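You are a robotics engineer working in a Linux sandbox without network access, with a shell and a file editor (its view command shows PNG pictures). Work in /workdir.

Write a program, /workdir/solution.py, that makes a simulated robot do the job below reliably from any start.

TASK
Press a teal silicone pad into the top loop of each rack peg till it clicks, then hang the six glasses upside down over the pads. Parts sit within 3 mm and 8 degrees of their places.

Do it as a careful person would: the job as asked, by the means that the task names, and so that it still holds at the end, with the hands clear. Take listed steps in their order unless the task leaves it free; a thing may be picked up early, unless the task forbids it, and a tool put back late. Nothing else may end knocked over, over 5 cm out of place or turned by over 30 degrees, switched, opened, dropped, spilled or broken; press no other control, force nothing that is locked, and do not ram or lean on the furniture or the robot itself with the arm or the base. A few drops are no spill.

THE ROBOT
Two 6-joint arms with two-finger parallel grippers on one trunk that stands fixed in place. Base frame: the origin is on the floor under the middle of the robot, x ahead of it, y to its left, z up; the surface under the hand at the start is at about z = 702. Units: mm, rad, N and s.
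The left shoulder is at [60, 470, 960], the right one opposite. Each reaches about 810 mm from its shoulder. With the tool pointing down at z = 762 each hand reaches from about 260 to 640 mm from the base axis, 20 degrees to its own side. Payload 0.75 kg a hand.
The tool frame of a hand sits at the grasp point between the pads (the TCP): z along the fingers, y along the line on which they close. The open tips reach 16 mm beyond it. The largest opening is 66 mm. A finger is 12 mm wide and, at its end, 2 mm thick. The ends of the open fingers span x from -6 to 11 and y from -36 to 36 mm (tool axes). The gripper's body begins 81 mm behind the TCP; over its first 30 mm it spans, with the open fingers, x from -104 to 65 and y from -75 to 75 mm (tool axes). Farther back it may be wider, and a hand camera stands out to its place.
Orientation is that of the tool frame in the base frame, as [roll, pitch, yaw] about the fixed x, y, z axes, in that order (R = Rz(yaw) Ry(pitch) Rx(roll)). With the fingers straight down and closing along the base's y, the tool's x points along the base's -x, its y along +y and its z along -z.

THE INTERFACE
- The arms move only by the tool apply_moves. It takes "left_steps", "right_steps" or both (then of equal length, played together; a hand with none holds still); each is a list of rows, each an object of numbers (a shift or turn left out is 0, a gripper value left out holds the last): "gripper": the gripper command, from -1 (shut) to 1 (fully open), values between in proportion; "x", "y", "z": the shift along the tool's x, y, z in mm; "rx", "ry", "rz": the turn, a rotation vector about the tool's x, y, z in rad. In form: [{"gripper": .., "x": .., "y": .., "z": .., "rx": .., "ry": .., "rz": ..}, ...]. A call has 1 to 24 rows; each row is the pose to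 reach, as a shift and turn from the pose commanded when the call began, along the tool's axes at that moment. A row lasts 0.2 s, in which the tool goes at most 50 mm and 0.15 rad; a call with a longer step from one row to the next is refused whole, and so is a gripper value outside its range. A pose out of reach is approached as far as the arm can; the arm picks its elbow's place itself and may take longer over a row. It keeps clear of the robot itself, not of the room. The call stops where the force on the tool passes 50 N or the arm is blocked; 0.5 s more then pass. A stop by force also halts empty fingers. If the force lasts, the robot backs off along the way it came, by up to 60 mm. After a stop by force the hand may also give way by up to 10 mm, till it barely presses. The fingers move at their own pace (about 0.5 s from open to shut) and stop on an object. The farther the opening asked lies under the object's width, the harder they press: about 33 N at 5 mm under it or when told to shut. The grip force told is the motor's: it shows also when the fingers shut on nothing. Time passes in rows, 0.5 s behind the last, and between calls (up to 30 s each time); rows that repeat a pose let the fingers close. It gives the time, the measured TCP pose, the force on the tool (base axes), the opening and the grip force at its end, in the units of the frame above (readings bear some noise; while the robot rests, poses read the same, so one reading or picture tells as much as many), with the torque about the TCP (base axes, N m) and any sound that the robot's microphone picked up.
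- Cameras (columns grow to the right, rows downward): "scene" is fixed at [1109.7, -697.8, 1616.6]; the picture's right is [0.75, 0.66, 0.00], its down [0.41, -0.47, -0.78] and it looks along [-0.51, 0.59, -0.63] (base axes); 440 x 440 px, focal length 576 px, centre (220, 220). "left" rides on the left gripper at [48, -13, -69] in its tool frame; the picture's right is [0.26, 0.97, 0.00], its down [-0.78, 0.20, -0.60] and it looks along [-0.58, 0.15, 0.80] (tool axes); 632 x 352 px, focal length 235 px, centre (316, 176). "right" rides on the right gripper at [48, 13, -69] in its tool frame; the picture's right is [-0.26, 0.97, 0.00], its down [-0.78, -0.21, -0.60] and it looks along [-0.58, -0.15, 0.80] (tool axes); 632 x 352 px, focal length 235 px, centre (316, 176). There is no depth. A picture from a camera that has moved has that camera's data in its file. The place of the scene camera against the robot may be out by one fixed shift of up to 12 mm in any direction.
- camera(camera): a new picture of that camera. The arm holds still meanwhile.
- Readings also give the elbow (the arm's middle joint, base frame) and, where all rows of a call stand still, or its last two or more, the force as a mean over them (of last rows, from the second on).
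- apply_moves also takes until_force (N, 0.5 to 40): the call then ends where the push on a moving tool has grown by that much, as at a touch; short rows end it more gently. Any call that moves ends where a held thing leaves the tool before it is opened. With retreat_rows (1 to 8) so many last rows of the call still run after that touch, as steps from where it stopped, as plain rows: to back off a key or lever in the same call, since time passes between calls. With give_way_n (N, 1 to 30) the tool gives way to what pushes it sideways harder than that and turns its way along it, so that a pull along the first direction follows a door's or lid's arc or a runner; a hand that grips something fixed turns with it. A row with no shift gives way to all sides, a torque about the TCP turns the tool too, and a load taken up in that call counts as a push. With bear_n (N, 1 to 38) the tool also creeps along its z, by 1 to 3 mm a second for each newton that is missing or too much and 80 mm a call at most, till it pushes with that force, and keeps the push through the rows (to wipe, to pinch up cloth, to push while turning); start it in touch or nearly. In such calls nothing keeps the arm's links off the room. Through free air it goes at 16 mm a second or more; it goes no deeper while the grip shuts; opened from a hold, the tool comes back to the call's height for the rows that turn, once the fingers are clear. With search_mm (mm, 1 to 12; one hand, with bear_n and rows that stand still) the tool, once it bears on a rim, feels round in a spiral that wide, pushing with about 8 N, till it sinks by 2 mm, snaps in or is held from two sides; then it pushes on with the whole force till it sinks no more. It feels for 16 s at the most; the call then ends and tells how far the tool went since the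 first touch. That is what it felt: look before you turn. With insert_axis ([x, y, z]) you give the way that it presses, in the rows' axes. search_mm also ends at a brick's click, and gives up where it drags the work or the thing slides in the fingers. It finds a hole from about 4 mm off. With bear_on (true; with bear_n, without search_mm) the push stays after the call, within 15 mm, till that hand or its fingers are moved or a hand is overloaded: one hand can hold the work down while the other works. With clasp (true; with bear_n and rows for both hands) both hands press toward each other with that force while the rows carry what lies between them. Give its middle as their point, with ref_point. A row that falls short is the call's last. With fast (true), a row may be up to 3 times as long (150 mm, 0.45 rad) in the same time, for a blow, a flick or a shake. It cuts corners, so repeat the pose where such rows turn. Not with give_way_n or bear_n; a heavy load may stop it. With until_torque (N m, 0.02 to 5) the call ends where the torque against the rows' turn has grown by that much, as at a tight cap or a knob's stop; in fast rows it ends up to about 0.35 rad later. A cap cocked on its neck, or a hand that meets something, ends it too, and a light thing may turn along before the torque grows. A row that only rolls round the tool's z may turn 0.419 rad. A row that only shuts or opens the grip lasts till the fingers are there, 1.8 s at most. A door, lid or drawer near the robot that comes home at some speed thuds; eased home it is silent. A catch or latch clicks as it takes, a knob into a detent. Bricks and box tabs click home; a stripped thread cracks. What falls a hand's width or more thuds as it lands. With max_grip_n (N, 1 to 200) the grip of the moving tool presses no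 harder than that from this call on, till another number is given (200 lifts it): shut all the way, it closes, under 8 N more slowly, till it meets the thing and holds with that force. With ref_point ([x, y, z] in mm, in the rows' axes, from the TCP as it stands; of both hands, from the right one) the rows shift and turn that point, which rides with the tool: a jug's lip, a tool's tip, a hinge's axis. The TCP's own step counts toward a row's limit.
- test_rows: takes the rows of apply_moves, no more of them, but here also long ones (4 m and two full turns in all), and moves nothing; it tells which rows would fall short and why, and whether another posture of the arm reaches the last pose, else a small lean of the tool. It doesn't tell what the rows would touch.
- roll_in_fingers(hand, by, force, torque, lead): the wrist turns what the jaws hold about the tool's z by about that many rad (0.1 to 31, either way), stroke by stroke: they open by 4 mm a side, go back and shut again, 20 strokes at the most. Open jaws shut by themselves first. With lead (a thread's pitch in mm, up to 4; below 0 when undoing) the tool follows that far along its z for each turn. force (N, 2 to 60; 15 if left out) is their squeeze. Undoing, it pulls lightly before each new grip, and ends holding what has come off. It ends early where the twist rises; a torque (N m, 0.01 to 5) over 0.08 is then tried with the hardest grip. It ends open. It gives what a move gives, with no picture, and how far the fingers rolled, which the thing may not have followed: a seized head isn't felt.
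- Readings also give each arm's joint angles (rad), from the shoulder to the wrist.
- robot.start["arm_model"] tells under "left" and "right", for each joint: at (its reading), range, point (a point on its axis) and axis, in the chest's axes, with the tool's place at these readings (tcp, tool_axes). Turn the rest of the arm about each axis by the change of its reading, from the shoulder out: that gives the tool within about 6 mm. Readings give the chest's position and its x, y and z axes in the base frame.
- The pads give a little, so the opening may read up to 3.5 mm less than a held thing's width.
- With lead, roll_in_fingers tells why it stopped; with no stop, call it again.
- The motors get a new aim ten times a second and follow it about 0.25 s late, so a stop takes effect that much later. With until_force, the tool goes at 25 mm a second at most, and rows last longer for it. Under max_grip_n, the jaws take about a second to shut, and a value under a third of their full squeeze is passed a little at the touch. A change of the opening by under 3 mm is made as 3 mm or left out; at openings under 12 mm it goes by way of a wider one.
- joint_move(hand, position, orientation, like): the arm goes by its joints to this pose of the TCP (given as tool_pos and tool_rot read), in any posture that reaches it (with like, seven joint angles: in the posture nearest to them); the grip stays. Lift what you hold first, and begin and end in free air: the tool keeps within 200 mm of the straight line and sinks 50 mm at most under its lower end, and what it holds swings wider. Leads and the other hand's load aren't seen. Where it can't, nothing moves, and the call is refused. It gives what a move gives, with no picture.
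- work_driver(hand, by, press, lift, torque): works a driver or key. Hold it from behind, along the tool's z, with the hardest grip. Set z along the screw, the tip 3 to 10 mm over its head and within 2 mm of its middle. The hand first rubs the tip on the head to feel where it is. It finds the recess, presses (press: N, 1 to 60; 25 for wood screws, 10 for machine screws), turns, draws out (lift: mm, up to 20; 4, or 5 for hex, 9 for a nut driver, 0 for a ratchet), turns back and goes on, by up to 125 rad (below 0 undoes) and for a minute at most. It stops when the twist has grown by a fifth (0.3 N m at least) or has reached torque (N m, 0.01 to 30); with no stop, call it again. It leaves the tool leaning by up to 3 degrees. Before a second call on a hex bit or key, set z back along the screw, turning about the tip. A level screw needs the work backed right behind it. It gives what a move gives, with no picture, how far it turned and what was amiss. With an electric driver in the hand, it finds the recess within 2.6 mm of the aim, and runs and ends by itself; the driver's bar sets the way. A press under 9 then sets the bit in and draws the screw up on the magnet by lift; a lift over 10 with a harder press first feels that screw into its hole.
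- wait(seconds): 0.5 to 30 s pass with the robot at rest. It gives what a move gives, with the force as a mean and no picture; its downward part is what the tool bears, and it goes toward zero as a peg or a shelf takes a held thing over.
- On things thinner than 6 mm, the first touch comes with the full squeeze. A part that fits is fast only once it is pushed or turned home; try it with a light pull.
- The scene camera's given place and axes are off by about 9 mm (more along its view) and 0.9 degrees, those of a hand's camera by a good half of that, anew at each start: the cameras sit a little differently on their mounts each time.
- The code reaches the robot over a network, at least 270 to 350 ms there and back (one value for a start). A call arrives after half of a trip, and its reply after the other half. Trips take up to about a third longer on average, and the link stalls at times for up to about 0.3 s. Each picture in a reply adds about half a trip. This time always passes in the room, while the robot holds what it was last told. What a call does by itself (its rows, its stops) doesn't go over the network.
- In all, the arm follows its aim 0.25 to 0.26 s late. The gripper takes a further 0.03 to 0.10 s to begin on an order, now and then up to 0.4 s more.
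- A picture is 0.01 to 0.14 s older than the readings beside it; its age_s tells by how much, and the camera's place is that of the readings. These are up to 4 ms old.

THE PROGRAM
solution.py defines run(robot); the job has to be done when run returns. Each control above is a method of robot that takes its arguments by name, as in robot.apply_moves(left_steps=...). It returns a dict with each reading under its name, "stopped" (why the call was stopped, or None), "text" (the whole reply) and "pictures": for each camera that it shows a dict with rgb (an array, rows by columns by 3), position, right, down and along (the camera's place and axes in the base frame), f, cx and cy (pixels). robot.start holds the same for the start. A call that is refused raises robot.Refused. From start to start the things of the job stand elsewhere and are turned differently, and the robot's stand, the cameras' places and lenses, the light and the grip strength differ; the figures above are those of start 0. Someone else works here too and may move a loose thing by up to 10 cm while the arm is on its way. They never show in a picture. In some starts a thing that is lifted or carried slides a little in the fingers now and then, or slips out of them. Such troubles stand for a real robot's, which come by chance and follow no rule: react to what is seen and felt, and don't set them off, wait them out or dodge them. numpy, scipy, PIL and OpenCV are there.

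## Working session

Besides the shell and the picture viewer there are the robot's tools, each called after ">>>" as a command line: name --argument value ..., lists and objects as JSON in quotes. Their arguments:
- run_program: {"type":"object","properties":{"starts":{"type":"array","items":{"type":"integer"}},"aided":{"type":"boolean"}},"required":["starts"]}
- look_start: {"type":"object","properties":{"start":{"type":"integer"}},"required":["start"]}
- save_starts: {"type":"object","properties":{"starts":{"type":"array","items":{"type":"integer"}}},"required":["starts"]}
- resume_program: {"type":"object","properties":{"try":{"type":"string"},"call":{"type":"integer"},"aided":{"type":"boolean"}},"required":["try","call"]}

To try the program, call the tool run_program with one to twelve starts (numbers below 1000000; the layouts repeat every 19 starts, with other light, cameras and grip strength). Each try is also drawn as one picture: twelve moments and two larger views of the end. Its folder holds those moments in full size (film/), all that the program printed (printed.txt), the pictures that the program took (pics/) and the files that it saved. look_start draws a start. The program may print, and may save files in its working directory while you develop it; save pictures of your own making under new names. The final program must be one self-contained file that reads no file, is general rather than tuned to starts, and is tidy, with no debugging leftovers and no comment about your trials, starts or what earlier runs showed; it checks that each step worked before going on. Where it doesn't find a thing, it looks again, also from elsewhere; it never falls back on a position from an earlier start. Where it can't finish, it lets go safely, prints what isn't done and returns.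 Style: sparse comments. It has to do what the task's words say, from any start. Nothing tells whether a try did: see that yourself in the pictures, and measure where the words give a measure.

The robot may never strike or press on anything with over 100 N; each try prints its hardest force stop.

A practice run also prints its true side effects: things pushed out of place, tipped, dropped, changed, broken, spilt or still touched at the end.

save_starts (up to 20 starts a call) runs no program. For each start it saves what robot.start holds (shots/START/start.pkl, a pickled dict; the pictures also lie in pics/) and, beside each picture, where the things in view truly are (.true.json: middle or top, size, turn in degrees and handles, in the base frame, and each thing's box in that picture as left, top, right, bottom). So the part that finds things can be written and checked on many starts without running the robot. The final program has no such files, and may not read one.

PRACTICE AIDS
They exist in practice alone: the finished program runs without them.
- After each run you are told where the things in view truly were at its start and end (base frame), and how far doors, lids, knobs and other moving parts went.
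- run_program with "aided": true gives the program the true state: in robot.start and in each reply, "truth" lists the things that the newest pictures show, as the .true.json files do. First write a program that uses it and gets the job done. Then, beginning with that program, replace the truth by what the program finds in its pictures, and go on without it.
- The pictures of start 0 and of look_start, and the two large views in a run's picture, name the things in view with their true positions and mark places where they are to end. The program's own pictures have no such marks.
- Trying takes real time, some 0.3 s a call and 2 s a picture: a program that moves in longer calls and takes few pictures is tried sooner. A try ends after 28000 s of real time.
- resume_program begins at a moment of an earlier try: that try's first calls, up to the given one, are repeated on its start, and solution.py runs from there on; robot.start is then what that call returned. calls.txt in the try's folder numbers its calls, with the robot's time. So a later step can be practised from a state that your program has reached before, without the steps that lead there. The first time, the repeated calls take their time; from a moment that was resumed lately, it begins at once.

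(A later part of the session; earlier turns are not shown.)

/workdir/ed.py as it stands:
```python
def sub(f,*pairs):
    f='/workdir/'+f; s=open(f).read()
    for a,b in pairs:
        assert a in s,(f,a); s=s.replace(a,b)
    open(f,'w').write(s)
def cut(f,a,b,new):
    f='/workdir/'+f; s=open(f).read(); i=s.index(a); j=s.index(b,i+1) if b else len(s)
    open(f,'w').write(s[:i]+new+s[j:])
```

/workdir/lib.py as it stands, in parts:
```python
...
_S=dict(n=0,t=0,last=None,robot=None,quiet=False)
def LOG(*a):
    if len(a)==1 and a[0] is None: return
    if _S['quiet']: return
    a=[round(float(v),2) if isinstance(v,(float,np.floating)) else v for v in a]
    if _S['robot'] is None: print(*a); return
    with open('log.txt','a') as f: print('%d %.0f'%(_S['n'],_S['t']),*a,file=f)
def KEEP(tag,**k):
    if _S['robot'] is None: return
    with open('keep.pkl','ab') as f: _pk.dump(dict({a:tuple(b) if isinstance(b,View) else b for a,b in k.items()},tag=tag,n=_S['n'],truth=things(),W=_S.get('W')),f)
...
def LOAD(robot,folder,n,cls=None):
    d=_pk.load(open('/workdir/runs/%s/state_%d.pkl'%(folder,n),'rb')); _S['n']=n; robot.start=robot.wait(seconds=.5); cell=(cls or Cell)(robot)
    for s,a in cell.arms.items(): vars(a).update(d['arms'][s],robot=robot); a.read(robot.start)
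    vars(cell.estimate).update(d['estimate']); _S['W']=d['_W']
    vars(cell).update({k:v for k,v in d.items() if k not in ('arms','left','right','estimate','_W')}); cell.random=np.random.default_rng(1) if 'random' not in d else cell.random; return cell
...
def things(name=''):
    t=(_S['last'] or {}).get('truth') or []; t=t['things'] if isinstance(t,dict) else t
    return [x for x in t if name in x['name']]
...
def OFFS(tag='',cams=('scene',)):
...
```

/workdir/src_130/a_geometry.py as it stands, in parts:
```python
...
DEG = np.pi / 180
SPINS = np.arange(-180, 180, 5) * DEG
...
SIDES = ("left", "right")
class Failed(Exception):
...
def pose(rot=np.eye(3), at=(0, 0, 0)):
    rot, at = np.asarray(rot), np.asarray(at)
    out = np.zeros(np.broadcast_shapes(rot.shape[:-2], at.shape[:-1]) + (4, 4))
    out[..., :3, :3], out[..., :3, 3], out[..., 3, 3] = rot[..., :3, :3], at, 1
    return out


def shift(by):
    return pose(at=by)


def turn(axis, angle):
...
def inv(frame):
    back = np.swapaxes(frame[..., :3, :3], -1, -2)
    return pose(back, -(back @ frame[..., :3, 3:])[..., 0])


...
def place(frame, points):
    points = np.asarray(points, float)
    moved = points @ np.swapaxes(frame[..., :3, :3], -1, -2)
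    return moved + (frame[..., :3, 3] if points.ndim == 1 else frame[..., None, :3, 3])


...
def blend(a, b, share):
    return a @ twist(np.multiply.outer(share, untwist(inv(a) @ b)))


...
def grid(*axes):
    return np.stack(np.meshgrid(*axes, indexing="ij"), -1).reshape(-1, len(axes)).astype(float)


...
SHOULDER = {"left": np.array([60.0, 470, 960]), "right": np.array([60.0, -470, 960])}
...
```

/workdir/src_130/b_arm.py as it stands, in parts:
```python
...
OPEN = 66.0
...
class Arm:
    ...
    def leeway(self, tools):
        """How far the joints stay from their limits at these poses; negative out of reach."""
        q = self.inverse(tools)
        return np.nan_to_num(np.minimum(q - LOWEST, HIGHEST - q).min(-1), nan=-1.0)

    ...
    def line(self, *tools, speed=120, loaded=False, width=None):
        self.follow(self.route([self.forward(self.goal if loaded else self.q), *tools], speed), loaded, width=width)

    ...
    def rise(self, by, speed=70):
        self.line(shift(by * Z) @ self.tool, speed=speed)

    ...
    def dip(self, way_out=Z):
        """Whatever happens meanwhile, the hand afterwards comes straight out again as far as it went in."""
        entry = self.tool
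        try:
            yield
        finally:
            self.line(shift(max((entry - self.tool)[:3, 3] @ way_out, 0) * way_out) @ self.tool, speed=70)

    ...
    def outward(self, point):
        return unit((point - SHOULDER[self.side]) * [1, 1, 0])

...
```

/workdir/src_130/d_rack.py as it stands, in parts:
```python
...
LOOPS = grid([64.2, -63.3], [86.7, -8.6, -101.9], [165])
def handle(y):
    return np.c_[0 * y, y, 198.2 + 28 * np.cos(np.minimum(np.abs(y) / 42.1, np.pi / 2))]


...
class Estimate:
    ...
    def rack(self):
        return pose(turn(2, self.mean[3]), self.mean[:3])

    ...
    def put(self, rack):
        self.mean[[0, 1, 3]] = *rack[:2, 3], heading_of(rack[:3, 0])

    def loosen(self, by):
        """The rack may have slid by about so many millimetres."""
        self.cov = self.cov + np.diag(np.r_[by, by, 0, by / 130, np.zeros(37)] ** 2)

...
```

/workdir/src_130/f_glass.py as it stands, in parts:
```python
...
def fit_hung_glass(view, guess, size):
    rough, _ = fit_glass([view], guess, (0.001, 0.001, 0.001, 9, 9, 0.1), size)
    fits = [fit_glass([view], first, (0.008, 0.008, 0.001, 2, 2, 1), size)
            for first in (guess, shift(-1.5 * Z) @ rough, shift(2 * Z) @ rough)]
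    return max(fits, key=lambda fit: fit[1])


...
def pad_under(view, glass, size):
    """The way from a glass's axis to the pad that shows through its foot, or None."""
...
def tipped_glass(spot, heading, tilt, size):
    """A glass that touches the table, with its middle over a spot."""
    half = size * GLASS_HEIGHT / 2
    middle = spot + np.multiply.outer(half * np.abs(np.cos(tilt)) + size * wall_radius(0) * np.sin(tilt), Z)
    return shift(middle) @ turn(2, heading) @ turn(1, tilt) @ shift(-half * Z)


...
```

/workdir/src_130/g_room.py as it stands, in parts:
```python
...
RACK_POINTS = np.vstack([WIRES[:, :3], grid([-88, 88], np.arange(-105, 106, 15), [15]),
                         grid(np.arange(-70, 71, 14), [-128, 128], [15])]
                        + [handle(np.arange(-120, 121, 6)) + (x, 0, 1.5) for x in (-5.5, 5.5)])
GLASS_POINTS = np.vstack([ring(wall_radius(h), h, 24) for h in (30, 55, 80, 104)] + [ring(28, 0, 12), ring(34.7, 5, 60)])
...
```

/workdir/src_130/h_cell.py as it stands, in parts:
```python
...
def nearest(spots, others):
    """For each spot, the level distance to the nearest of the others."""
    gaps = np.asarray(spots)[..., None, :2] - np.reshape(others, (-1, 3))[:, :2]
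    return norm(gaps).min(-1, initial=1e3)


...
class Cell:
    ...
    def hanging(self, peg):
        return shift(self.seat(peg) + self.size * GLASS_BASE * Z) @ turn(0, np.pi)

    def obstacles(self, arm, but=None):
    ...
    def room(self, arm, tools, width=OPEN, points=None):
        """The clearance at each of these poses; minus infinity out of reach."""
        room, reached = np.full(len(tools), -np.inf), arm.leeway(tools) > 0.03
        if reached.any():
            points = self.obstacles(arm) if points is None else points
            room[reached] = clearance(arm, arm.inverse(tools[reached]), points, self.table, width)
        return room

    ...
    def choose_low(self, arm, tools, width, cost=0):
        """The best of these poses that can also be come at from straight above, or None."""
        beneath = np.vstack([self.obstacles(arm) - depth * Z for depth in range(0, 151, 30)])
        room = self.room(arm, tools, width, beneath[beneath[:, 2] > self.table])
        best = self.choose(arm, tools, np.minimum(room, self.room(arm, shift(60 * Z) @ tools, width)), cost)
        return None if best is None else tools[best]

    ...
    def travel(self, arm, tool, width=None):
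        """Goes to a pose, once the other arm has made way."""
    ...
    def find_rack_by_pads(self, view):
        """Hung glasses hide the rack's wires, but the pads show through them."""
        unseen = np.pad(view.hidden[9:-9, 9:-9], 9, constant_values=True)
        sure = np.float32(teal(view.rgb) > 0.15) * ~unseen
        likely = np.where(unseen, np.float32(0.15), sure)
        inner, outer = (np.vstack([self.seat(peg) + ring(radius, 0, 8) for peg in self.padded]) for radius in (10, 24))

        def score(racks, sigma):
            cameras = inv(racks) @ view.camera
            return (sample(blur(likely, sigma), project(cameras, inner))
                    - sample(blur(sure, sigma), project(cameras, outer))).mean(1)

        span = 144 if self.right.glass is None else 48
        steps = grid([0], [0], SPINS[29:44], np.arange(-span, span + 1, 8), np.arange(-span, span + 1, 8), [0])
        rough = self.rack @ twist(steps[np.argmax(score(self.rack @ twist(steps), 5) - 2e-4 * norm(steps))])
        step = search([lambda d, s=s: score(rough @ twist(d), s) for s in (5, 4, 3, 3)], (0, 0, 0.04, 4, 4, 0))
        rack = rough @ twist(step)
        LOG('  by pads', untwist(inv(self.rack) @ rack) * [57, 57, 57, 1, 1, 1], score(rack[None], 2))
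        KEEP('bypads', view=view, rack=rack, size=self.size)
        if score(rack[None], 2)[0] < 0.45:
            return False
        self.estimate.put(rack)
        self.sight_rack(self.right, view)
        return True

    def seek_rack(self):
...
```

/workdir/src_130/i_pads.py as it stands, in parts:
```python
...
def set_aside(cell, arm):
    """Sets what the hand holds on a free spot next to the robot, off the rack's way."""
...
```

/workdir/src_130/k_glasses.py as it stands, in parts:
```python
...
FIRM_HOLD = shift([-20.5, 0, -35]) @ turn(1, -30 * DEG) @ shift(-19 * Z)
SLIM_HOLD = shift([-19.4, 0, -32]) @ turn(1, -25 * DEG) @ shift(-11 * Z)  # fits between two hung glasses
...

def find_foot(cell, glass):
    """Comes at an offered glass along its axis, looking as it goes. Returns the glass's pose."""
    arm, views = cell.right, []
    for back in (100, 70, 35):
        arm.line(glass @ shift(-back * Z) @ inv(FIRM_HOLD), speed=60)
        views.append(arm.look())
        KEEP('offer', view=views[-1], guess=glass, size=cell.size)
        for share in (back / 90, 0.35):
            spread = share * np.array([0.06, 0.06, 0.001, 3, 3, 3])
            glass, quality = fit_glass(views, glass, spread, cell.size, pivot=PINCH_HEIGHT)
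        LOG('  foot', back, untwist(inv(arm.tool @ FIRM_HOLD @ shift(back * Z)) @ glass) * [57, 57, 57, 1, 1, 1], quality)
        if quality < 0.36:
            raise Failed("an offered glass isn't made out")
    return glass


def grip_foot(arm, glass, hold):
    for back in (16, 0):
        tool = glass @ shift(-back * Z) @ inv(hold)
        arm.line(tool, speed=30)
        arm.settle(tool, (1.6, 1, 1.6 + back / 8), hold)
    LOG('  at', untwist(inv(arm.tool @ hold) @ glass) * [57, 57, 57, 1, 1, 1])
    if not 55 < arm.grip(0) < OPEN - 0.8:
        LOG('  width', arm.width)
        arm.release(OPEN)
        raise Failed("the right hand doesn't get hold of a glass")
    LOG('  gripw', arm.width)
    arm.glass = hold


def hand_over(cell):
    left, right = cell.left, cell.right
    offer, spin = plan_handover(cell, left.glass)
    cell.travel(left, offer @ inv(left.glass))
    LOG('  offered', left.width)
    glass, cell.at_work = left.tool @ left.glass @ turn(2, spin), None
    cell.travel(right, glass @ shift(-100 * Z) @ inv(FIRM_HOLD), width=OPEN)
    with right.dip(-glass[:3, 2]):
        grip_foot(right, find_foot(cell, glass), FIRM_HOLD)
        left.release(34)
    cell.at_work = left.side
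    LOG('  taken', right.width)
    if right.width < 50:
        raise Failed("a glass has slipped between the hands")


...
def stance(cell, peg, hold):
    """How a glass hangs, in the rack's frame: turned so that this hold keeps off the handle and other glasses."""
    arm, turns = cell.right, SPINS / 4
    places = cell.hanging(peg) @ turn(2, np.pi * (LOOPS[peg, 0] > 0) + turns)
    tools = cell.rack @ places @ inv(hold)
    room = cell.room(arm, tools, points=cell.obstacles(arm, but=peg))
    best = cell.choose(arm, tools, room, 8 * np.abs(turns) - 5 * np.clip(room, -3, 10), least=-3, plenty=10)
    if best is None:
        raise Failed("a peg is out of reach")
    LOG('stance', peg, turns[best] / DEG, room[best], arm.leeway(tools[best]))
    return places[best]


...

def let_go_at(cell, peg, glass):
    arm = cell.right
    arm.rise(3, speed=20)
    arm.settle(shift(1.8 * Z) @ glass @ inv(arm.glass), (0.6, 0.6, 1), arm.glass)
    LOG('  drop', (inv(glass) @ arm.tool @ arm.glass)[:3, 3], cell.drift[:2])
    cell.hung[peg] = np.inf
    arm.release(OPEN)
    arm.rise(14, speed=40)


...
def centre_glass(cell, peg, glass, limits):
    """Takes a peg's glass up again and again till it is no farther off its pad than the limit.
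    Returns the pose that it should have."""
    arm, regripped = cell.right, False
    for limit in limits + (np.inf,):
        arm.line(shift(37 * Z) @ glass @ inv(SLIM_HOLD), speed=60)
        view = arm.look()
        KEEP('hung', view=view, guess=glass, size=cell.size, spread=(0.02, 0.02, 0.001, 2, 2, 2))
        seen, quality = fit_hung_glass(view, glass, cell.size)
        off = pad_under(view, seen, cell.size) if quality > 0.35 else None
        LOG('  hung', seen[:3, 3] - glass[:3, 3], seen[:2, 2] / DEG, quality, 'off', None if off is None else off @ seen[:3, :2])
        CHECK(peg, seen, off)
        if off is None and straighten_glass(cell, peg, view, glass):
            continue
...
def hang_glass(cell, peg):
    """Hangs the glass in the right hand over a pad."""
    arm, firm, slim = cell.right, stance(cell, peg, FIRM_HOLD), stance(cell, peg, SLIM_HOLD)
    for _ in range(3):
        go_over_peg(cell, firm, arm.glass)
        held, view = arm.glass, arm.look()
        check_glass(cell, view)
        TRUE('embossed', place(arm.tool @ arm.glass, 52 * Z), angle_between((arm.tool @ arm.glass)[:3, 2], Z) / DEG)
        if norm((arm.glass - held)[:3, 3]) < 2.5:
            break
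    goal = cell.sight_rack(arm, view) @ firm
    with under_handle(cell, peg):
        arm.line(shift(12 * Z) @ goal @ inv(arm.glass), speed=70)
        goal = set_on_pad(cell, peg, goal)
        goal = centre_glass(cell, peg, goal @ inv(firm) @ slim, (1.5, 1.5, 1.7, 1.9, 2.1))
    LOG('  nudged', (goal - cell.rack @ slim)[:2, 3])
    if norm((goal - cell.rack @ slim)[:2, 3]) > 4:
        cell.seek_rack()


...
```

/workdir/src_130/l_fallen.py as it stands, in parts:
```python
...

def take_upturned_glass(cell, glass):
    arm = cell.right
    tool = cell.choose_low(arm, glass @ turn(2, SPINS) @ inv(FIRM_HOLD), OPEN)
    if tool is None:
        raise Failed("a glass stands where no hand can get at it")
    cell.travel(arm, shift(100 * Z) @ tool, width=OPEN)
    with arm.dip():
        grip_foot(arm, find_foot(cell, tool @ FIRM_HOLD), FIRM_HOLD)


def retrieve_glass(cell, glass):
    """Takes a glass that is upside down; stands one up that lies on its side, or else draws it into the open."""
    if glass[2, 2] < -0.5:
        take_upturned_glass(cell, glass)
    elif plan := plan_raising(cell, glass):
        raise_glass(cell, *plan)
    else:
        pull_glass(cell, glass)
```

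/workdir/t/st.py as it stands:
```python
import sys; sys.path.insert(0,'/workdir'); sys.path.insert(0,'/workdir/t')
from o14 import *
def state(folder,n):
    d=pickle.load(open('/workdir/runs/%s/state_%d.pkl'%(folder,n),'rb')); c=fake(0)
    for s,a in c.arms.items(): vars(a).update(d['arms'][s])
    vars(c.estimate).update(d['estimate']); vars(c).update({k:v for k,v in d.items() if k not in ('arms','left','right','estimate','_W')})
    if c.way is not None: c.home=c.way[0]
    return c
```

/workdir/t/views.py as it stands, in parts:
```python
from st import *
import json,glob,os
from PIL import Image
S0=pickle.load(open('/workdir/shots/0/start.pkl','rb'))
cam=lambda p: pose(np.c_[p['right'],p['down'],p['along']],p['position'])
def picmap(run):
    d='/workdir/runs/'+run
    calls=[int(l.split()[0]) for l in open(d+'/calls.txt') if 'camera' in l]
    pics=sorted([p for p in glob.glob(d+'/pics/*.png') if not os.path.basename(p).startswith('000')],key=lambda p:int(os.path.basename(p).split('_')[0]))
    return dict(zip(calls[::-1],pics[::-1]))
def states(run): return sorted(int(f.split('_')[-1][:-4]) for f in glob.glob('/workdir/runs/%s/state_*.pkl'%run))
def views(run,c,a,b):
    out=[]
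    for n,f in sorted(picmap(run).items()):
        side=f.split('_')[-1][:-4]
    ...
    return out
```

```bash
cd /workdir && ./L 130_start127 | awk '$1>=759 && $1<=1180' | grep -E "FAILED|slide|survey|lying|aside|way|SAVED|stance" | cut -c1-170 | tail -42; sed -n '/^def in_the_way/,/^def take_pad/p' src/i_pads.py
```

```text
759 1702 FAILED the hand is held up on its way down to a peg
759 1702 aside [291. 136. 706.72] lean 30.59
768 1726 slide: off 393.06 [412.26 -264.18] 19.9
796 1791 slide: off 153.61 [405.61 29.86] 1.65
821 1851 slide: off 53.72 [491.94 106.82] -21.4
847 1910 slide: off 16.41 [532.62 114.25] 1.1
896 2026 lying [274. 163.94 108.18 0.81] [277.43 163.53 -76.64 0.82] [277.06 163.13 -77.1 0.83] [274.28 163.75 109.01 0.81] [287.11 153.61 36.92 1.16]
898 2031 lying [290. 143.93 137.38 0.72] [292.8 159.93 -114.73 0.67] [288.87 144.87 93.12 0.73] [289.38 145.09 94.91 0.73] [286.43 154.62 83.75 1.2 ]
898 2031 survey 18 pads [] glasses [[677.0, 446.0], [688.0, 253.0]]
898 2031 in the way [] []
948 2153 lying [296.18 148.74 119.34 0.74] [296.47 156.47 -177.79 0.7 ] [285.64 144.18 90.45 0.73] [296.07 148.78 119.48 0.74] [285.79 154.85 7.49 1.21]
950 2159 lying [293.7 146.32 165.31 0.71] [295.9 153.24 -174.91 0.7 ] [287.98 144.46 93.02 0.73] [288.5 144.63 92.43 0.73] [285.55 154.42 -176.26 1.19]
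950 2159 survey 18 pads [] glasses [[677.0, 446.0], [688.0, 253.0]]
950 2159 in the way [] []
953 2170 slide: off 372.56 [531.72 113.84] 1.31
972 2220 slide: off 4.54 [369.95 -222.63] -17.7
996 2275 stance 4 -31.25 1.7 0.23
996 2275 stance 4 -22.5 2.84 0.37
1084 2463 stance 0 31.25 3.3 0.52
1084 2463 stance 0 25.0 4.13 0.53
1122 2546 FAILED a glass wasn't found
1163 2628 lying [289.31 144.03 119.39 0.73] [284.78 144.75 -75.76 0.68] [289.97 150.75 -34.81 0.67] [284.48 144.23 95.01 0.74] [285.42 153.55 -69.41 1.19]
1165 2633 lying [285.23 144.33 90.67 0.75] [282.22 149.22 -84.2 0.7 ] [288.72 144.04 89.69 0.76] [288.56 143.97 89.71 0.75] [286.08 154.55 -59.47 1.2 ]
1165 2633 survey 18 pads [] glasses []
1165 2633 stance 3 -25.0 4.13 0.48
1174 2662 FAILED a glass stands where no hand can get at it
def in_the_way(way, spots, margin):
    gaps = off_rack(way, spots)
    return gaps.min(0) < np.minimum(margin, gaps[0] - 1)


def pad_can_stay(way, spots, margin=0):
    gaps, hemmed_in = off_rack(way, spots) - margin, np.maximum(255 - spots[..., 0], 0)
    return (gaps.min(0) > 45) & (gaps[-1] > 60 + hemmed_in) & (nearest(spots, SHOULDER["right"]) < 575 - margin)


def free_spots(cell):
    """Spots on the strip of table next to the robot, well in from its edges."""
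    spots = grid(np.arange(258, 420, 11), np.arange(-601, 600, 11), [cell.table])
    x, y, _ = spots.T
    spots = spots[(x > 172 + 0.23 * np.abs(y)) & (x < 490 + 0.3 * y) & (place(inv(cell.way[0]), spots)[:, 1] < 420)]
    return spots[(nearest(spots, cell.pads) > 62) & (nearest(spots, cell.glasses) > 120)]


def pad_places(cell, arm):
    """Spots for a held pad, each with the tool poses that set it down as near upright as can be."""
    spots = free_spots(cell)
    spots = spots[pad_can_stay(cell.rack[None], spots, 15)]
    lasting = pad_can_stay(cell.way[np.argmin(apart(cell.way, cell.rack)):], spots, 15)
    tilt = np.ceil((angle_between(arm.pad[:3, 2], -Z) - 55 * DEG) / (np.pi / 2)) * np.pi / 2
    for spot in spots[np.argsort(spots[:, 0] + 0.5 * np.abs(spots[:, 1] + 200) - 1000 * lasting)]:
        pads = resting_pad(cell, spot, SPINS, -tilt * np.sign(arm.pad[0, 2]))
        if tilt:
            next_grips = cap_grips(cell, pads[0], heading_of(pads[:, :3, 2]), STEEP)
            pads = pads[(cell.room(arm, next_grips, 52) > 10) & (arm.leeway(next_grips) > 0.25)]
        if len(pads):
            yield spot + cell.size * PAD_HEIGHT * Z, pads @ inv(arm.pad)


def glass_places(cell, arm):
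    spots = free_spots(cell)
    spots = spots[off_rack(cell.way, spots).min(0) > 100]
    stance = shift(cell.size * GLASS_HEIGHT * Z) @ turn(0, np.pi) if arm.holds_foot else np.eye(4)
    for spot in spots[np.argsort(nearest(spots, cell.left.tool[:3, 3]))]:
        yield spot, shift(spot) @ turn(2, SPINS) @ stance @ inv(arm.glass)


def set_aside(cell, arm):
    """Sets what the hand holds on a free spot next to the robot, off the rack's way."""
    places, things = (glass_places, cell.glasses) if arm.pad is None else (pad_places, cell.pads)
    width = np.clip(arm.width + 17, 30, OPEN)
    for spot, tools in places(cell, arm):
        tool = cell.choose_low(arm, tools, width)
        if tool is not None:
            LOG('aside', spot, 'lean', angle_between(tool[:3, 2], -Z) / DEG)
            cell.travel(arm, shift(60 * Z) @ tool)
            with arm.dip():
                arm.line(shift(6 * Z) @ tool, speed=70)
                arm.line(shift(-1.5 * Z) @ tool, speed=15)
                arm.release(width)
            return things.append(spot)
    raise Failed("there is no free place on the table")


# ---- Handling pads. One that has fallen over is righted by quarter turns, from one steep lean to the other.

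STEEP = 41 * DEG


def resting_pad(cell, spot, heading, tilt):
    height = cell.table + cell.size * np.interp(abs(tilt), (0, np.pi / 2, np.pi), (10, 16.75, 6))
    return shift([*spot[:2], height]) @ turn(2, heading) @ turn(1, tilt) @ shift(6 * cell.size * Z)


def find_pad(cell, view, spot):
    """The pose of a pad on the table, upright, on its edge or upside down, and how well it fits."""
    def fit(heading, tilt, spread=(0.002, 0.002, 0.002, 4, 4, 0.3)):
        return fit_pad(view, resting_pad(cell, spot, heading, tilt), spread, cell.size)

    seen, quality = fit(0, 0)
    if quality < 0.6:
        return max((fit(heading, np.pi / 2, (0.3, 0.002, 0.002, 0.3, 4, 4)) for heading in SPINS[::9]),
                   key=lambda f: f[1])
    return fit(0, np.pi) if shows_plug(view, seen, cell.size) else (seen, quality)


def cap_grips(cell, pad, spin, lean):
    middle = np.maximum(place(pad, -6 * cell.size * Z), (-np.inf, -np.inf, cell.table + 8))
    return shift(middle) @ turn(2, spin) @ turn(1, np.pi + lean) @ shift(3 * Z - TIP)


def go_over_pad(cell, pad):
    """Brings a hand over a pad. Returns its arm and the tool pose that takes the pad across its cap."""
    spins = SPINS[::2] if abs(pad[2, 2]) > 0.5 else heading_of(pad[:3, 2]) + np.array([0, np.pi])
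    leans = [0, STEEP] + ([15 * DEG, -15 * DEG, 30 * DEG] if pad[2, 2] > 0.5 else [])
    tools = cap_grips(cell, pad, *grid(spins, leans).T)
    for arm in (cell.right, cell.left):
        grip = cell.choose_low(arm, tools, 52, 50 * angle_between(tools[:, :3, 2], -pad[:3, 2]))
        if grip is not None:
            cell.travel(arm, shift(60 * Z) @ grip, width=52)
            return arm, grip
    raise Failed("a pad lies where no hand can get at it")


def check_pad(cell, arm, view):
    seen, quality = fit_pad(view, arm.tool @ arm.pad, (0.002, 0.002, 0.002, 2.5, 0.7, 1.5), cell.size)
    LOG('  held', untwist(inv(arm.tool @ arm.pad) @ seen)[3:], quality, arm.width)
    KEEP('held', view=view, seen=seen, size=cell.size)
    if quality < 0.5 or arm.width < 20:
        raise Failed("a pad doesn't sit right between the fingers")
    arm.pad = inv(arm.tool) @ seen
    return arm.pad


def lift_pad(cell, arm, pad, grip):
    with arm.dip():
        arm.line(shift(25 * Z) @ grip, shift(1.5 * Z) @ grip, speed=70)
        arm.settle(grip, (0.9, 1.8, 0.9))
        view = arm.look()
        seen, quality = fit_pad(view, pad, (0.002, 0.002, 0.002, 1.5, 1.5, 1), cell.size)
        LOG('  between', (seen - pad)[:3, 3], quality)
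        KEEP('between', view=view, seen=seen, size=cell.size)
        if quality < 0.5 or norm((seen - pad)[:3, 3]) > 5:
            raise Failed("a pad has moved")
        held = inv(arm.tool) @ seen
        arm.pad = frame_along(unit(held[:3, 2] * [1, abs(pad[2, 2]), 1]), held[:3, 3] * [1, 0, 1])
        arm.grip(0)
        LOG('  gripped', arm.width)
    check_pad(cell, arm, arm.look())
    return arm


def take_pad(cell, index):
```

```bash
cd /workdir && cat > t/o67.py <<'E'
from views import *
c=state('109_start110',332); arm=c.right
for peg,nb,sg in ((1,2,1),(0,1,1),(3,4,-1)):
  for hold in (FIRM_HOLD,SLIM_HOLD):
    turns=sg*np.arange(10,40,3)*DEG
    tools=c.rack@c.hanging(peg)@turn(2,np.pi*(LOOPS[peg,0]>0)+turns)@inv(hold)
    print(peg,'spin',turns/DEG)
    print('  rack ',c.room(arm,tools,points=place(c.rack,RACK_POINTS)).round(1))
    print('  rise ',np.min([c.room(arm,shift(u*Z)@tools,points=place(c.rack,RACK_POINTS)) for u in range(0,80,4)],0).round(1))
    print('  glass',c.room(arm,tools,points=place(c.rack@c.hanging(nb),GLASS_POINTS)).round(1))
E
cd t; python o67.py; sed -n '/def finger_/,/^def fit_eye/p' ../src/c_image.py; grep -n FINGER ../src/c_image.py
```

```text
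1 spin [10. 13. 16. 19. 22. 25. 28. 31. 34. 37.]
  rack  [10.7 10.5 10.1  9.5  6.6  6.8  4.6  4.2  2.4  2.2]
  rise  [ 3.9  3.3  2.4  1.3  1.  -0.5 -0.3 -1.1 -1.8 -2.4]
  glass [-4.9 -4.2 -4.3 -2.9 -1.7 -1.2  0.7  2.7  4.3  6.4]
1 spin [10. 13. 16. 19. 22. 25. 28. 31. 34. 37.]
  rack  [14.1 12.3 11.3  7.8  7.4  4.   4.3  1.   1.8 -1.1]
  rise  [ 7.3  6.2  5.4  4.4  3.5  2.7  1.9  0.8 -1.1 -1.8]
  glass [-0.3  0.2  0.3  2.2  2.9  3.7  5.4  7.5  9.3 11.6]
0 spin [10. 13. 16. 19. 22. 25. 28. 31. 34. 37.]
  rack  [16.6 16.7 16.8 14.1 11.1  8.2  6.3  4.7  1.5  0.5]
  rise  [ 3.4  2.8  1.1  0.8 -0.7 -0.1 -1.3 -1.1 -1.7 -2.4]
  glass [-3.4 -3.3 -2.4 -1.2 -1.   0.2  2.4  3.5  5.2  7.5]
0 spin [10. 13. 16. 19. 22. 25. 28. 31. 34. 37.]
  rack  [18.6 16.5 13.  10.3  8.1  6.2  3.6  1.5  0.7 -2. ]
  rise  [ 7.4  5.9  5.5  4.1  3.4  2.8  1.9  0.6 -0.9 -2. ]
  glass [ 0.7  0.7  2.1  3.1  3.5  4.8  6.9  8.3 10.1 12.5]
3 spin [-10. -13. -16. -19. -22. -25. -28. -31. -34. -37.]
  rack  [15.8 16.7 16.1 13.3 10.8  7.4  5.5  4.   1.  -0.2]
  rise  [ 2.5  1.9  0.2  0.3 -1.2 -0.7 -1.4 -1.7 -2.4 -3.1]
  glass [-3.4 -3.3 -2.4 -1.2 -1.   0.2  2.4  3.5  5.2  7.5]
3 spin [-10. -13. -16. -19. -22. -25. -28. -31. -34. -37.]
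  rack  [18.2 16.  12.8  9.5  7.3  5.4  3.2  0.8 -0.1 -2.5]
  rise  [ 6.9  5.1  4.6  3.7  2.6  2.   1.1 -0.2 -1.5 -2.5]
  glass [ 0.7  0.7  2.1  3.1  3.5  4.8  6.9  8.3 10.1 12.5]
def finger_edges(width):
    points, tangents = [], []
    for s in (-1, 1):
        for start, way, steps in (((7.77, width / 2 + 1.97, 16), (-0.203, -0.437, 1), -np.linspace(2, 26, 12)),
                                  ((7.77, width / 2, 16), (-9.8, 0, 0), np.linspace(0.15, 0.85, 6)),
                                  ((-2.03, width / 2, 16), (-0.362, 0.101, -1), np.linspace(2, 56, 18))):
            points.append((start + np.outer(steps, way)) * [1, s, 1])
            tangents.append(np.tile(unit(way) * [-s, -1, -s], (len(steps), 1)))
    return np.vstack(points), np.vstack(tangents)


def finger_mask(eye, width, grow=5):
    mask = np.zeros((352, 632), np.uint8)
    for s in (-1, 1):
        corners = [(x, s * y, 16 - t) for t in (0, 30, 60) for x in (7.8 + 0.203 * t, -2 - 0.362 * t)
                   for y in (width / 2 + 0.101 * t, width / 2 + 2 + 0.437 * t)]
        corners += [(x, s * (width / 2 + y), -60) for x in (-30, 15) for y in (8, 42)]
        cv2.fillConvexPoly(mask, cv2.convexHull(np.int32(np.clip(project(eye, corners), -3000, 3000))), 1)
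    return cv2.dilate(mask, np.ones((2 * grow + 1,) * 2, np.uint8)) > 0


def rising_edges(image, pixels, normals, reach):
    steps, along = np.arange(-reach - 3, reach + 3.01, 0.5), normals[:, ::-1] * [1, -1]
    profile = np.mean([sample(image, (pixels + a * along)[:, None] + steps[:, None] * normals[:, None])
                       for a in (-1.5, -0.5, 0.5, 1.5)], 0)
    rise, i = ndimage.gaussian_filter1d(profile, 2, axis=1, order=1, mode="nearest"), np.arange(len(pixels))
    j = np.argmax(rise[:, 6:-6] / (profile[:, 3:-9] + 15), 1) + 6
    for _ in range(3):
        j = np.clip(j + (rise[i, j + 1] > rise[i, j]) - (rise[i, j - 1] > rise[i, j]), 2, len(steps) - 3)
    a, b, c = rise[i, j - 1], rise[i, j], rise[i, j + 1]
    found = (b > 1.2) & (b >= a) & (b > c) & in_view(pixels, 5)
    return found, pixels + (steps[j] + 0.5 * np.clip(peak_offset(a, b, c), -1, 1))[:, None] * normals


def fit_eye(side, pictures, widths):
```

```bash
cd /workdir && diff -rq src src_130; cat > t/o68.py <<'E'
from views import *
lib.LOG=lambda *a:0
c=state('109_start110',332); arm=c.right
H=np.vstack([RACK_POINTS]+[handle(np.arange(-120,121,1))+(x,0,1.5) for x in (-5.5,5.5)])
def path(stops): return np.vstack([blend(a,b,np.linspace(0,1,6)) for a,b in zip(stops,stops[1:])])
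for peg,nb,sg in ((1,2,1),(4,5,-1),(0,1,1),(3,4,-1)):
  for fs,ss in ((31,25),(27,20)):
    g=lambda s: c.hanging(peg)@turn(2,np.pi*(LOOPS[peg,0]>0)+sg*s*DEG)
    F,S=g(fs)@inv(FIRM_HOLD),g(ss)@inv(SLIM_HOLD); o=np.sign(LOOPS[peg,0])*X; side=9*o+.035*LOOPS[peg,1]*Y
    for name,stops in (('in  old',[shift(side+42*Z)@F,shift(12*Z)@F,F]),('in  new',[shift(side+42*Z)@F,shift(side*.5+8*Z)@F,F]),
                     ('out old',[shift(2*Z)@F,shift(16*Z)@F,shift(37*Z)@S]),
                     ('out new',[shift(2*Z)@F,shift(10*Z)@F@shift(-7*Z),shift(37*Z)@S@shift(-7*Z)]),
                     ('outSold',[shift(2*Z)@S,shift(16*Z)@S,shift(37*Z)@S]),
                     ('outSnew',[shift(2*Z)@S,shift(10*Z)@S@shift(-7*Z),shift(31*Z)@S@shift(-7*Z)])):
        T=c.rack@path(stops)
        print(peg,fs,name,c.room(arm,T,points=place(c.rack,H)).round().astype(int),'nb',c.room(arm,T,points=place(c.rack@c.hanging(nb),GLASS_POINTS)).min().round(1))
E
cd t; python o68.py
```

```text
1 31 in  old [7 5 4 3 2 1 1 1 2 2 3 3] nb 2.7
1 31 in  new [7 6 6 5 5 5 5 4 4 3 3 3] nb 2.7
1 31 out old [3 2 2 1 1 0 0 1 1 2 2 3] nb 3.1
1 31 out new [3 3 2 2 3 3 3 3 4 4 5 5] nb 3.1
1 31 outSold [4 4 4 4 4 4 4 4 3 3 3 3] nb 5.2
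1 31 outSnew [4 4 5 5 5 6 6 5 6 6 5 5] nb 5.2
1 27 in  old [8 7 6 5 4 3 3 3 3 4 4 5] nb 0.7
1 27 in  new [8 8 7 7 7 7 7 6 5 5 5 5] nb 0.7
1 27 out old [4 4 3 3 3 3 3 3 3 4 5 6] nb 0.9
1 27 out new [4 4 4 4 4 5 5 5 6 6 7 8] nb 0.9
1 27 outSold [7 7 7 7 6 6 6 6 6 6 6 6] nb 2.8
1 27 outSnew [7 7 8 8 8 9 9 9 8 8 8 8] nb 2.8
4 31 in  old [6 5 4 2 1 0 0 0 1 1 2 2] nb 2.7
4 31 in  new [6 6 5 4 4 4 4 4 3 3 3 2] nb 2.7
4 31 out old [2 1 1 0 0 0 0 0 1 1 2 2] nb 3.1
4 31 out new [2 2 2 1 2 2 2 3 3 3 4 5] nb 3.1
4 31 outSold [3 3 3 3 3 3 3 3 3 3 3 2] nb 5.2
4 31 outSnew [3 3 4 4 5 5 5 5 5 5 5 5] nb 5.2
4 27 in  old [8 6 5 4 3 2 2 2 3 3 4 4] nb 0.7
4 27 in  new [8 7 7 6 6 6 6 5 5 4 4 4] nb 0.7
4 27 out old [4 3 3 2 2 2 2 2 3 3 4 5] nb 0.9
4 27 out new [4 4 3 4 4 4 4 4 5 5 6 7] nb 0.9
4 27 outSold [6 6 6 6 6 6 6 5 5 5 5 5] nb 2.8
4 27 outSnew [6 7 7 7 7 8 8 8 8 7 7 7] nb 2.8
0 31 in  old [6 5 4 3 2 1 1 1 2 3 3 3] nb 3.5
0 31 in  new [6 5 5 5 4 5 5 5 4 4 4 3] nb 3.5
0 31 out old [3 3 2 1 0 0 0 1 1 2 2 3] nb 4.5
0 31 out new [3 3 3 3 3 3 3 3 3 4 4 5] nb 4.5
0 31 outSold [5 5 4 4 4 4 4 3 3 3 3 3] nb 5.8
0 31 outSnew [5 5 5 5 5 6 6 6 5 5 5 5] nb 5.8
0 27 in  old [7 6 5 5 4 3 3 4 5 5 6 7] nb 1.5
0 27 in  new [7 7 7 7 7 8 8 8 7 7 7 7] nb 1.5
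0 27 out old [6 5 5 4 3 3 3 3 3 4 4 5] nb 2.5
0 27 out new [6 6 6 5 5 5 5 5 6 6 6 7] nb 2.5
0 27 outSold [9 8 8 7 7 7 7 6 6 6 5 5] nb 4.4
0 27 outSnew [9 9 9 9 9 9 9 9 9 8 8 8] nb 4.4
3 31 in  old [5 4 3 2 1 0 0 1 1 2 2 3] nb 3.5
3 31 in  new [5 5 4 4 4 4 4 4 4 3 3 3] nb 3.5
3 31 out old [2 2 1 0 0 0 0 0 0 1 2 2] nb 4.5
3 31 out new [2 2 2 2 2 2 2 2 3 3 4 4] nb 4.5
3 31 outSold [4 4 3 3 3 3 3 3 3 2 2 2] nb 5.8
3 31 outSnew [4 4 4 4 5 5 5 5 5 4 4 4] nb 5.8
3 27 in  old [6 5 5 4 3 3 3 3 4 5 5 6] nb 1.5
3 27 in  new [6 6 6 6 6 7 7 7 6 6 6 6] nb 1.5
3 27 out old [5 5 4 3 3 2 2 2 3 3 4 4] nb 2.5
3 27 out new [5 5 5 5 4 5 5 5 5 5 6 6] nb 2.5
3 27 outSold [8 8 7 7 6 6 6 6 5 5 5 4] nb 4.4
3 27 outSnew [8 8 8 8 8 8 8 8 8 7 7 7] nb 4.4
```

```bash
cd /workdir && cat > t/o69.py <<'E'
from views import *
r='130_start127'; n=[s for s in states(r) if s>=1174][0]; c=state(r,n); arm=c.right; g=c.fallen[0] if c.fallen else tipped_glass(np.array([286,154,c.table]),0,np.pi,c.size)
print(n,len(c.fallen),c.glasses,c.rack[:3,3]); c.fallen=[]
for hold in (FIRM_HOLD,SLIM_HOLD):
    T=g@turn(2,SPINS)@inv(hold); e=arm.leeway(T); k=e>0.03
    B=np.vstack([c.obstacles(arm)-d*Z for d in range(0,151,30)])
    print(e[k].round(2),c.room(arm,T)[k].round(),c.room(arm,T,OPEN,B[B[:,2]>c.table])[k].round(),c.room(arm,shift(60*Z)@T)[k].round(),sep='\n')
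E
cd t; python o69.py
```

```text
1174 0 [] [ 373.13 -225.14  706.92]
[]
[]
[]
[]
[]
[]
[]
[]
```

```bash
cd /workdir && diff -rq src src_130; python - <<'E'
from ed import *
sub('src/k_glasses.py',
('''    room = cell.room(arm, tools, points=cell.obstacles(arm, but=peg))
''','''    margin = place(cell.rack, cell.size * RACK_POINTS + 4 * np.sign(LOOPS[peg, 0]) * X)
    room = cell.room(arm, tools, points=np.vstack([cell.obstacles(arm, but=peg), margin]))
'''),
('np.clip(room, -3, 10), least=-3, plenty=10','np.clip(room, -5, 10), least=-5, plenty=10'),
('''    arm.rise(14, speed=40)
''','''    arm.line(drawn_back(arm.tool, 8), speed=40)
'''),
('''def let_go_at(''','''def drawn_back(tool, up):
    """Above a pose at a peg and back along the fingers: straight above it, they would catch on the rack's handle."""
    return shift(up * Z) @ tool @ shift(-8 * Z)


def let_go_at('''),
('arm.line(shift(37 * Z) @ glass @ inv(SLIM_HOLD), speed=60)','arm.line(drawn_back(glass @ inv(SLIM_HOLD), 30), speed=60)'),
('arm.line(shift(12 * Z) @ goal @ inv(arm.glass), speed=70)','arm.line(drawn_back(goal @ inv(arm.glass), 4), speed=70)'),
('''def find_foot(cell, glass):
    """Comes at an offered glass along its axis, looking as it goes. Returns the glass's pose."""
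    arm, views = cell.right, []
''','''def find_foot(cell, arm, glass):
    """Comes at a glass's foot along its axis, looking as it goes. Returns the glass's pose."""
    views = []
'''),
('find_foot(cell, glass), FIRM','find_foot(cell, right, glass), FIRM'),
('"an offered glass isn\'t made out"','"a glass\'s foot isn\'t made out"'),
('''Failed("the right hand doesn't get hold of a glass")''','''Failed(f"the {arm.side} hand doesn't get hold of a glass")'''),
)
cut('src/l_fallen.py','def take_upturned_glass','def retrieve_glass','''def take_upturned_glass(cell, glass):
    """Takes a glass with the right hand, or else brings it within that hand's reach with the left one."""
    for arm in (cell.right, cell.left):
        tools = glass @ turn(2, SPINS) @ inv(FIRM_HOLD)
        tool = cell.choose_low(arm, tools, OPEN, 100 * (arm.leeway(shift(100 * Z) @ tools) < 0.1))
        if tool is not None and arm.leeway(shift(100 * Z) @ tool) > 0.1:
            cell.travel(arm, shift(100 * Z) @ tool, width=OPEN)
            with arm.dip():
                grip_foot(arm, find_foot(cell, arm, tool @ FIRM_HOLD), FIRM_HOLD)
            return None if arm is cell.right else set_aside(cell, arm)
    raise Failed("a glass stands where no hand can get at it")


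''')
sub('src/i_pads.py',('''    for spot in spots[np.argsort(nearest(spots, cell.left.tool[:3, 3]))]:
''','''    too_far = np.maximum(nearest(spots, SHOULDER["right"]) - 590, 0) * arm.holds_foot
    for spot in spots[np.argsort(nearest(spots, cell.left.tool[:3, 3]) + 20 * too_far)]:
'''))
sub('src/h_cell.py',('''        steps = grid([0], [0], SPINS[29:44], np.arange(-span, span + 1, 8), np.arange(-span, span + 1, 8), [0])
''','''        steps = grid([0], [0], np.arange(-60, 61, 6) * DEG, *[np.arange(-span, span + 1, 8)] * 2, [0])
'''))
E
python build.py; cd t; python o63.py; cd ..; sed -n 1,50p src/e_pad.py; ./L 130_start120 | tail -5; ls runs/130_start120/state* | tail -4;  tail -8 runs/130_start120/calls.txt
```

```text
 (1, 4, 0, 2, 3, 5)
p1 4 r9.8 e0.68 | p1 0 r13.2 e0.72 | p4 -4 r9.3 e0.71 | p4 0 r12.8 e0.74 | p0 29 r2.2 e0.53 | p0 22 r4.0 e0.53 | p2 -28 r0.7 e0.81 | p2 -21 r2.4 e0.88 | p3 -28 r2.0 e0.60 | p3 -22 r4.0 e0.69 | p5 26 r0.1 e0.84 | p5 21 r2.4 e0.78 | 
 (2, 5, 1, 4, 0, 3)
p2 0 r11.9 e0.86 | p2 0 r15.2 e0.91 | p5 0 r11.1 e0.64 | p5 0 r14.3 e0.63 | p1 30 r1.7 e0.76 | p1 22 r3.1 e0.77 | p4 -30 r1.0 e0.44 | p4 -19 r2.3 e0.58 | p0 29 r2.2 e0.53 | p0 22 r4.0 e0.53 | p3 -28 r2.0 e0.60 | p3 -22 r4.0 e0.69 | 
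 (0, 3, 1, 4, 2, 5)
p0 0 r11.9 e0.42 | p0 0 r15.2 e0.46 | p3 0 r11.1 e0.65 | p3 0 r14.3 e0.67 | p1 -31 r3.2 e0.61 | p1 -24 r4.5 e0.68 | p4 31 r2.8 e0.81 | p4 22 r4.0 e0.87 | p2 -28 r0.7 e0.81 | p2 -21 r2.4 e0.88 | p5 26 r0.1 e0.84 | p5 21 r2.4 e0.78 | all
p0 22 r4.0 e0.53 | p1 18 r1.4 e0.76 | p2 -21 r2.4 e0.88 | p3 -22 r4.0 e0.69 | p4 -18 r1.4 e0.59 | p5 21 r2.4 e0.78 | # ---- Pads: the origin is the middle of the cap's top, z points away from the plug

PAD_HEIGHT, SEATED = 16.0, 12.0


def teal(rgb):
    r, g, b = blur(balanced(rgb), 0.7).transpose(2, 0, 1)
    return (np.minimum(g, b + 0.1 * g) - r - np.maximum(b - g, 0)) / (g + 18)


def pad_points(size):
    return size * np.vstack([ring(15.9, -1.2, 48), ring(16.75, -2.2, 48), ring(16.75, -10.8, 48), ring(9.3, -16, 24)])


def spot_pads(view, table, size):
    """Places of teal patches if they lay on the table, and their areas as shares of a whole pad's."""
    rgb, camera, _ = view
    mask = cv2.morphologyEx(np.uint8(teal(rgb) > 0.28), cv2.MORPH_OPEN, np.ones((2, 2), np.uint8), anchor=(0, 0))
    labels, count = ndimage.label(cv2.morphologyEx(mask, cv2.MORPH_CLOSE, np.ones((5, 5), np.uint8)))
    found = []
    for patch in (np.argwhere((labels == k + 1))[:, ::-1] + 1 for k in range(count)):
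        spot = on_level(camera, patch.mean(0), table + PAD_HEIGHT * size)
        if len(patch) < 25 or norm(spot - camera[:3, 3]) > 800:
            continue
        for _ in range(3):
            m = cv2.moments(cv2.convexHull(np.float32(project(camera, spot + pad_points(size)))))
            drift = patch.mean(0) - np.array([m["m10"], m["m01"]]) / m["m00"]
            spot = on_level(camera, project(camera, spot) + drift, spot[2])
        if len(patch) > 0.3 * m["m00"]:
            found.append((spot, len(patch) / m["m00"]))
    return found


def fit_pad(view, guess, spread, size):
    """Fits a pad's outline. Returns its pose and the share of the unhidden outline that fits."""
    rgb, camera, hidden = view
    colour, points, spread = teal(rgb), pad_points(size), np.asarray(spread, float)
    inside = np.float32(np.where(hidden, 0, np.clip((colour - 0.28) * 8, -1, 1)))
    core = np.vstack([ring(r * size, h * size, 16) for r in (8, 15) for h in (-1.5, -8.5)])
    step = search([lambda d, s=s: sample(blur(inside, s), project(camera, place(guess @ twist(d), core))).mean(1)
                   - 0.003 * norm(d / spread) ** 2 for s in (6, 4, 2)], spread, 500)
    redness = np.maximum(balanced(rgb) @ np.float32([1.2, -0.6, -0.6]) + 150, 0)
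    for reach, by_hue in ((10, 250), (6, 250), (3, 100), (2, 0)):
        pixels = project(camera, place(guess @ twist(step), points))
        hull = cv2.convexHull(np.float32(pixels), returnPoints=False)[:, 0]
        pixels = pixels[hull]
        normals = unit(unit(np.roll(pixels, -1, 0) - pixels) + unit(pixels - np.roll(pixels, 1, 0)))[:, ::-1] * [1, -1]
        clear = in_view(pixels, 5) & (sample(np.float32(hidden), pixels[None])[0] < 0.5)
        found, seen = rising_edges(redness + by_hue * np.clip(0.36 - colour, 0, 0.26), pixels, normals, reach)
        use = found & clear
876 1952 hold right -89.59 -40.0 20.0 90.0 6.12 12 13 [633.38 705.17]
896 2001 down 9.3 -0.55 [3.15 -9.66]
902 2014 by pads [0. 0. 0.43 -1.62 -5.37 0. ] [0.76]
902 2014 slide: off 24.7 [599.78 75.82] -5.85
906 2024 END [0.85 0.98 1.01 0.38 0.63 1.18]
runs/130_start120/state_773.pkl
runs/130_start120/state_823.pkl
runs/130_start120/state_85.pkl
runs/130_start120/state_99.pkl
899 2006.4 s apply_moves
900 2011.0 s apply_moves
901 2014.5 s apply_moves
902 2014.8 s camera
903 2019.9 s apply_moves
904 2021.4 s apply_moves
905 2023.1 s apply_moves
906 2024.5 s apply_moves
```

```bash
cd /workdir && cat > t/e49.py <<'E'
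def _run(robot):
    cell=LOAD(robot,'130_start120',823); _S['W']=np.eye(4)
    cell.estimate.put(pose(turn(2,-5.85*DEG),(599.8,75.8,cell.table))); cell.estimate.loosen(10); cell.at_work='right'
    cell.seek_rack(); OFFS('end',('scene','right'))
    for side in SIDES:
        arm=cell.arms[side]
        for peg in (2,5,4,1,0,3):
            glass=cell.rack@cell.hanging(peg); foot=glass[:3,3]
            for back in (20,70,120,170):
                view=cell.view(arm,foot+150*Z-back*arm.outward(foot),foot-10*Z,roll=0)
                if view is None: continue
                seen,q=fit_hung_glass(view,glass,cell.size); off=pad_under(view,seen,cell.size)
                KEEP('far',view=view,guess=glass,size=cell.size,peg=peg,back=back,side=side,rack=cell.rack)
                LOG(side,peg,back,(seen-glass)[:3,3],q,None if off is None else -off@cell.rack[:3,:2],[(t['centre'],t['yaw']) for t in things('glass rack')])
    OFFS('end',('scene','right'))
E
python build.py t/e49.py
```

```text
(no output)
```

>>> resume_program --try "130_start120" --call 902 --aided true

```text
start 120: the program ran to its end; ended at 2220 s after 88 calls; force stops 0; side effects: none; picture: runs/131_start120/film.png
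truly, at the start (base frame, mm): embossed glass middle [402.0, 429.0, 760.0], turned -114.0 degrees; embossed glass middle [506.0, 563.0, 760.0], turned -70.0 degrees; embossed glass middle [433.0, 274.0, 760.0], turned 77.0 degrees; embossed glass middle [570.0, 280.0, 760.0], turned 38.0 degrees; embossed glass middle [592.0, 422.0, 760.0], turned 63.0 degrees; embossed glass middle [763.0, 236.0, 760.0], turned 87.0 degrees; silicone pad middle [488.0, -210.0, 716.0], turned -108.0 degrees; silicone pad middle [448.0, 93.0, 716.0], turned 14.0 degrees; silicone pad middle [393.0, -197.0, 716.0], turned 87.0 degrees; silicone pad middle [583.0, -144.0, 716.0], turned 146.0 degrees; silicone pad middle [457.0, -8.0, 716.0], turned 178.0 degrees; silicone pad middle [553.0, -226.0, 716.0], turned -79.0 degrees; glass rack middle [609.0, 81.0, 823.0], turned -80.0 degrees; drip tray middle [609.0, 81.0, 716.0], turned -80.0 degrees
truly, at the end (base frame, mm): embossed glass middle [658.0, -28.0, 843.0], turned -73.0 degrees; embossed glass middle [667.0, 65.0, 843.0], turned 61.0 degrees; embossed glass middle [531.0, -15.0, 843.0], turned 85.0 degrees; embossed glass middle [538.0, 77.0, 843.0], turned -41.0 degrees; embossed glass middle [675.0, 160.0, 843.0], turned -109.0 degrees; embossed glass middle [544.0, 171.0, 843.0], turned 2.0 degrees; glass rack middle [603.0, 81.0, 823.0], turned -95.0 degrees; drip tray middle [603.0, 81.0, 716.0], turned -95.0 degrees; folded paper middle [722.0, -131.0, 714.0], its own corners [[662.0, -187.0, 709.0], [756.0, -136.0, 709.0], [722.0, -96.0, 709.0], [659.0, -183.0, 709.0]], 100% lying open; folded paper middle [635.0, -215.0, 714.0], its own corners [[628.0, -152.0, 721.0], [636.0, -278.0, 709.0], [644.0, -278.0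, 709.0], [633.0, -152.0, 721.0]], 100% lying open
truly, parts that move: tea box flap turns from 0 (shut) to 160 (open) degrees: 144.3 at the start, 144.3 to 144.3 on the way, 144.3 at the end; left table drawer slides from 0 (shut) to 440 (open) mm: 78.6 at the start, 78.6 to 78.6 on the way, 78.6 at the end; bottle flip cap turns from 0 (shut) to 150 (open) degrees: 142.9 at the start, 142.9 to 142.9 on the way, 142.9 at the end
```

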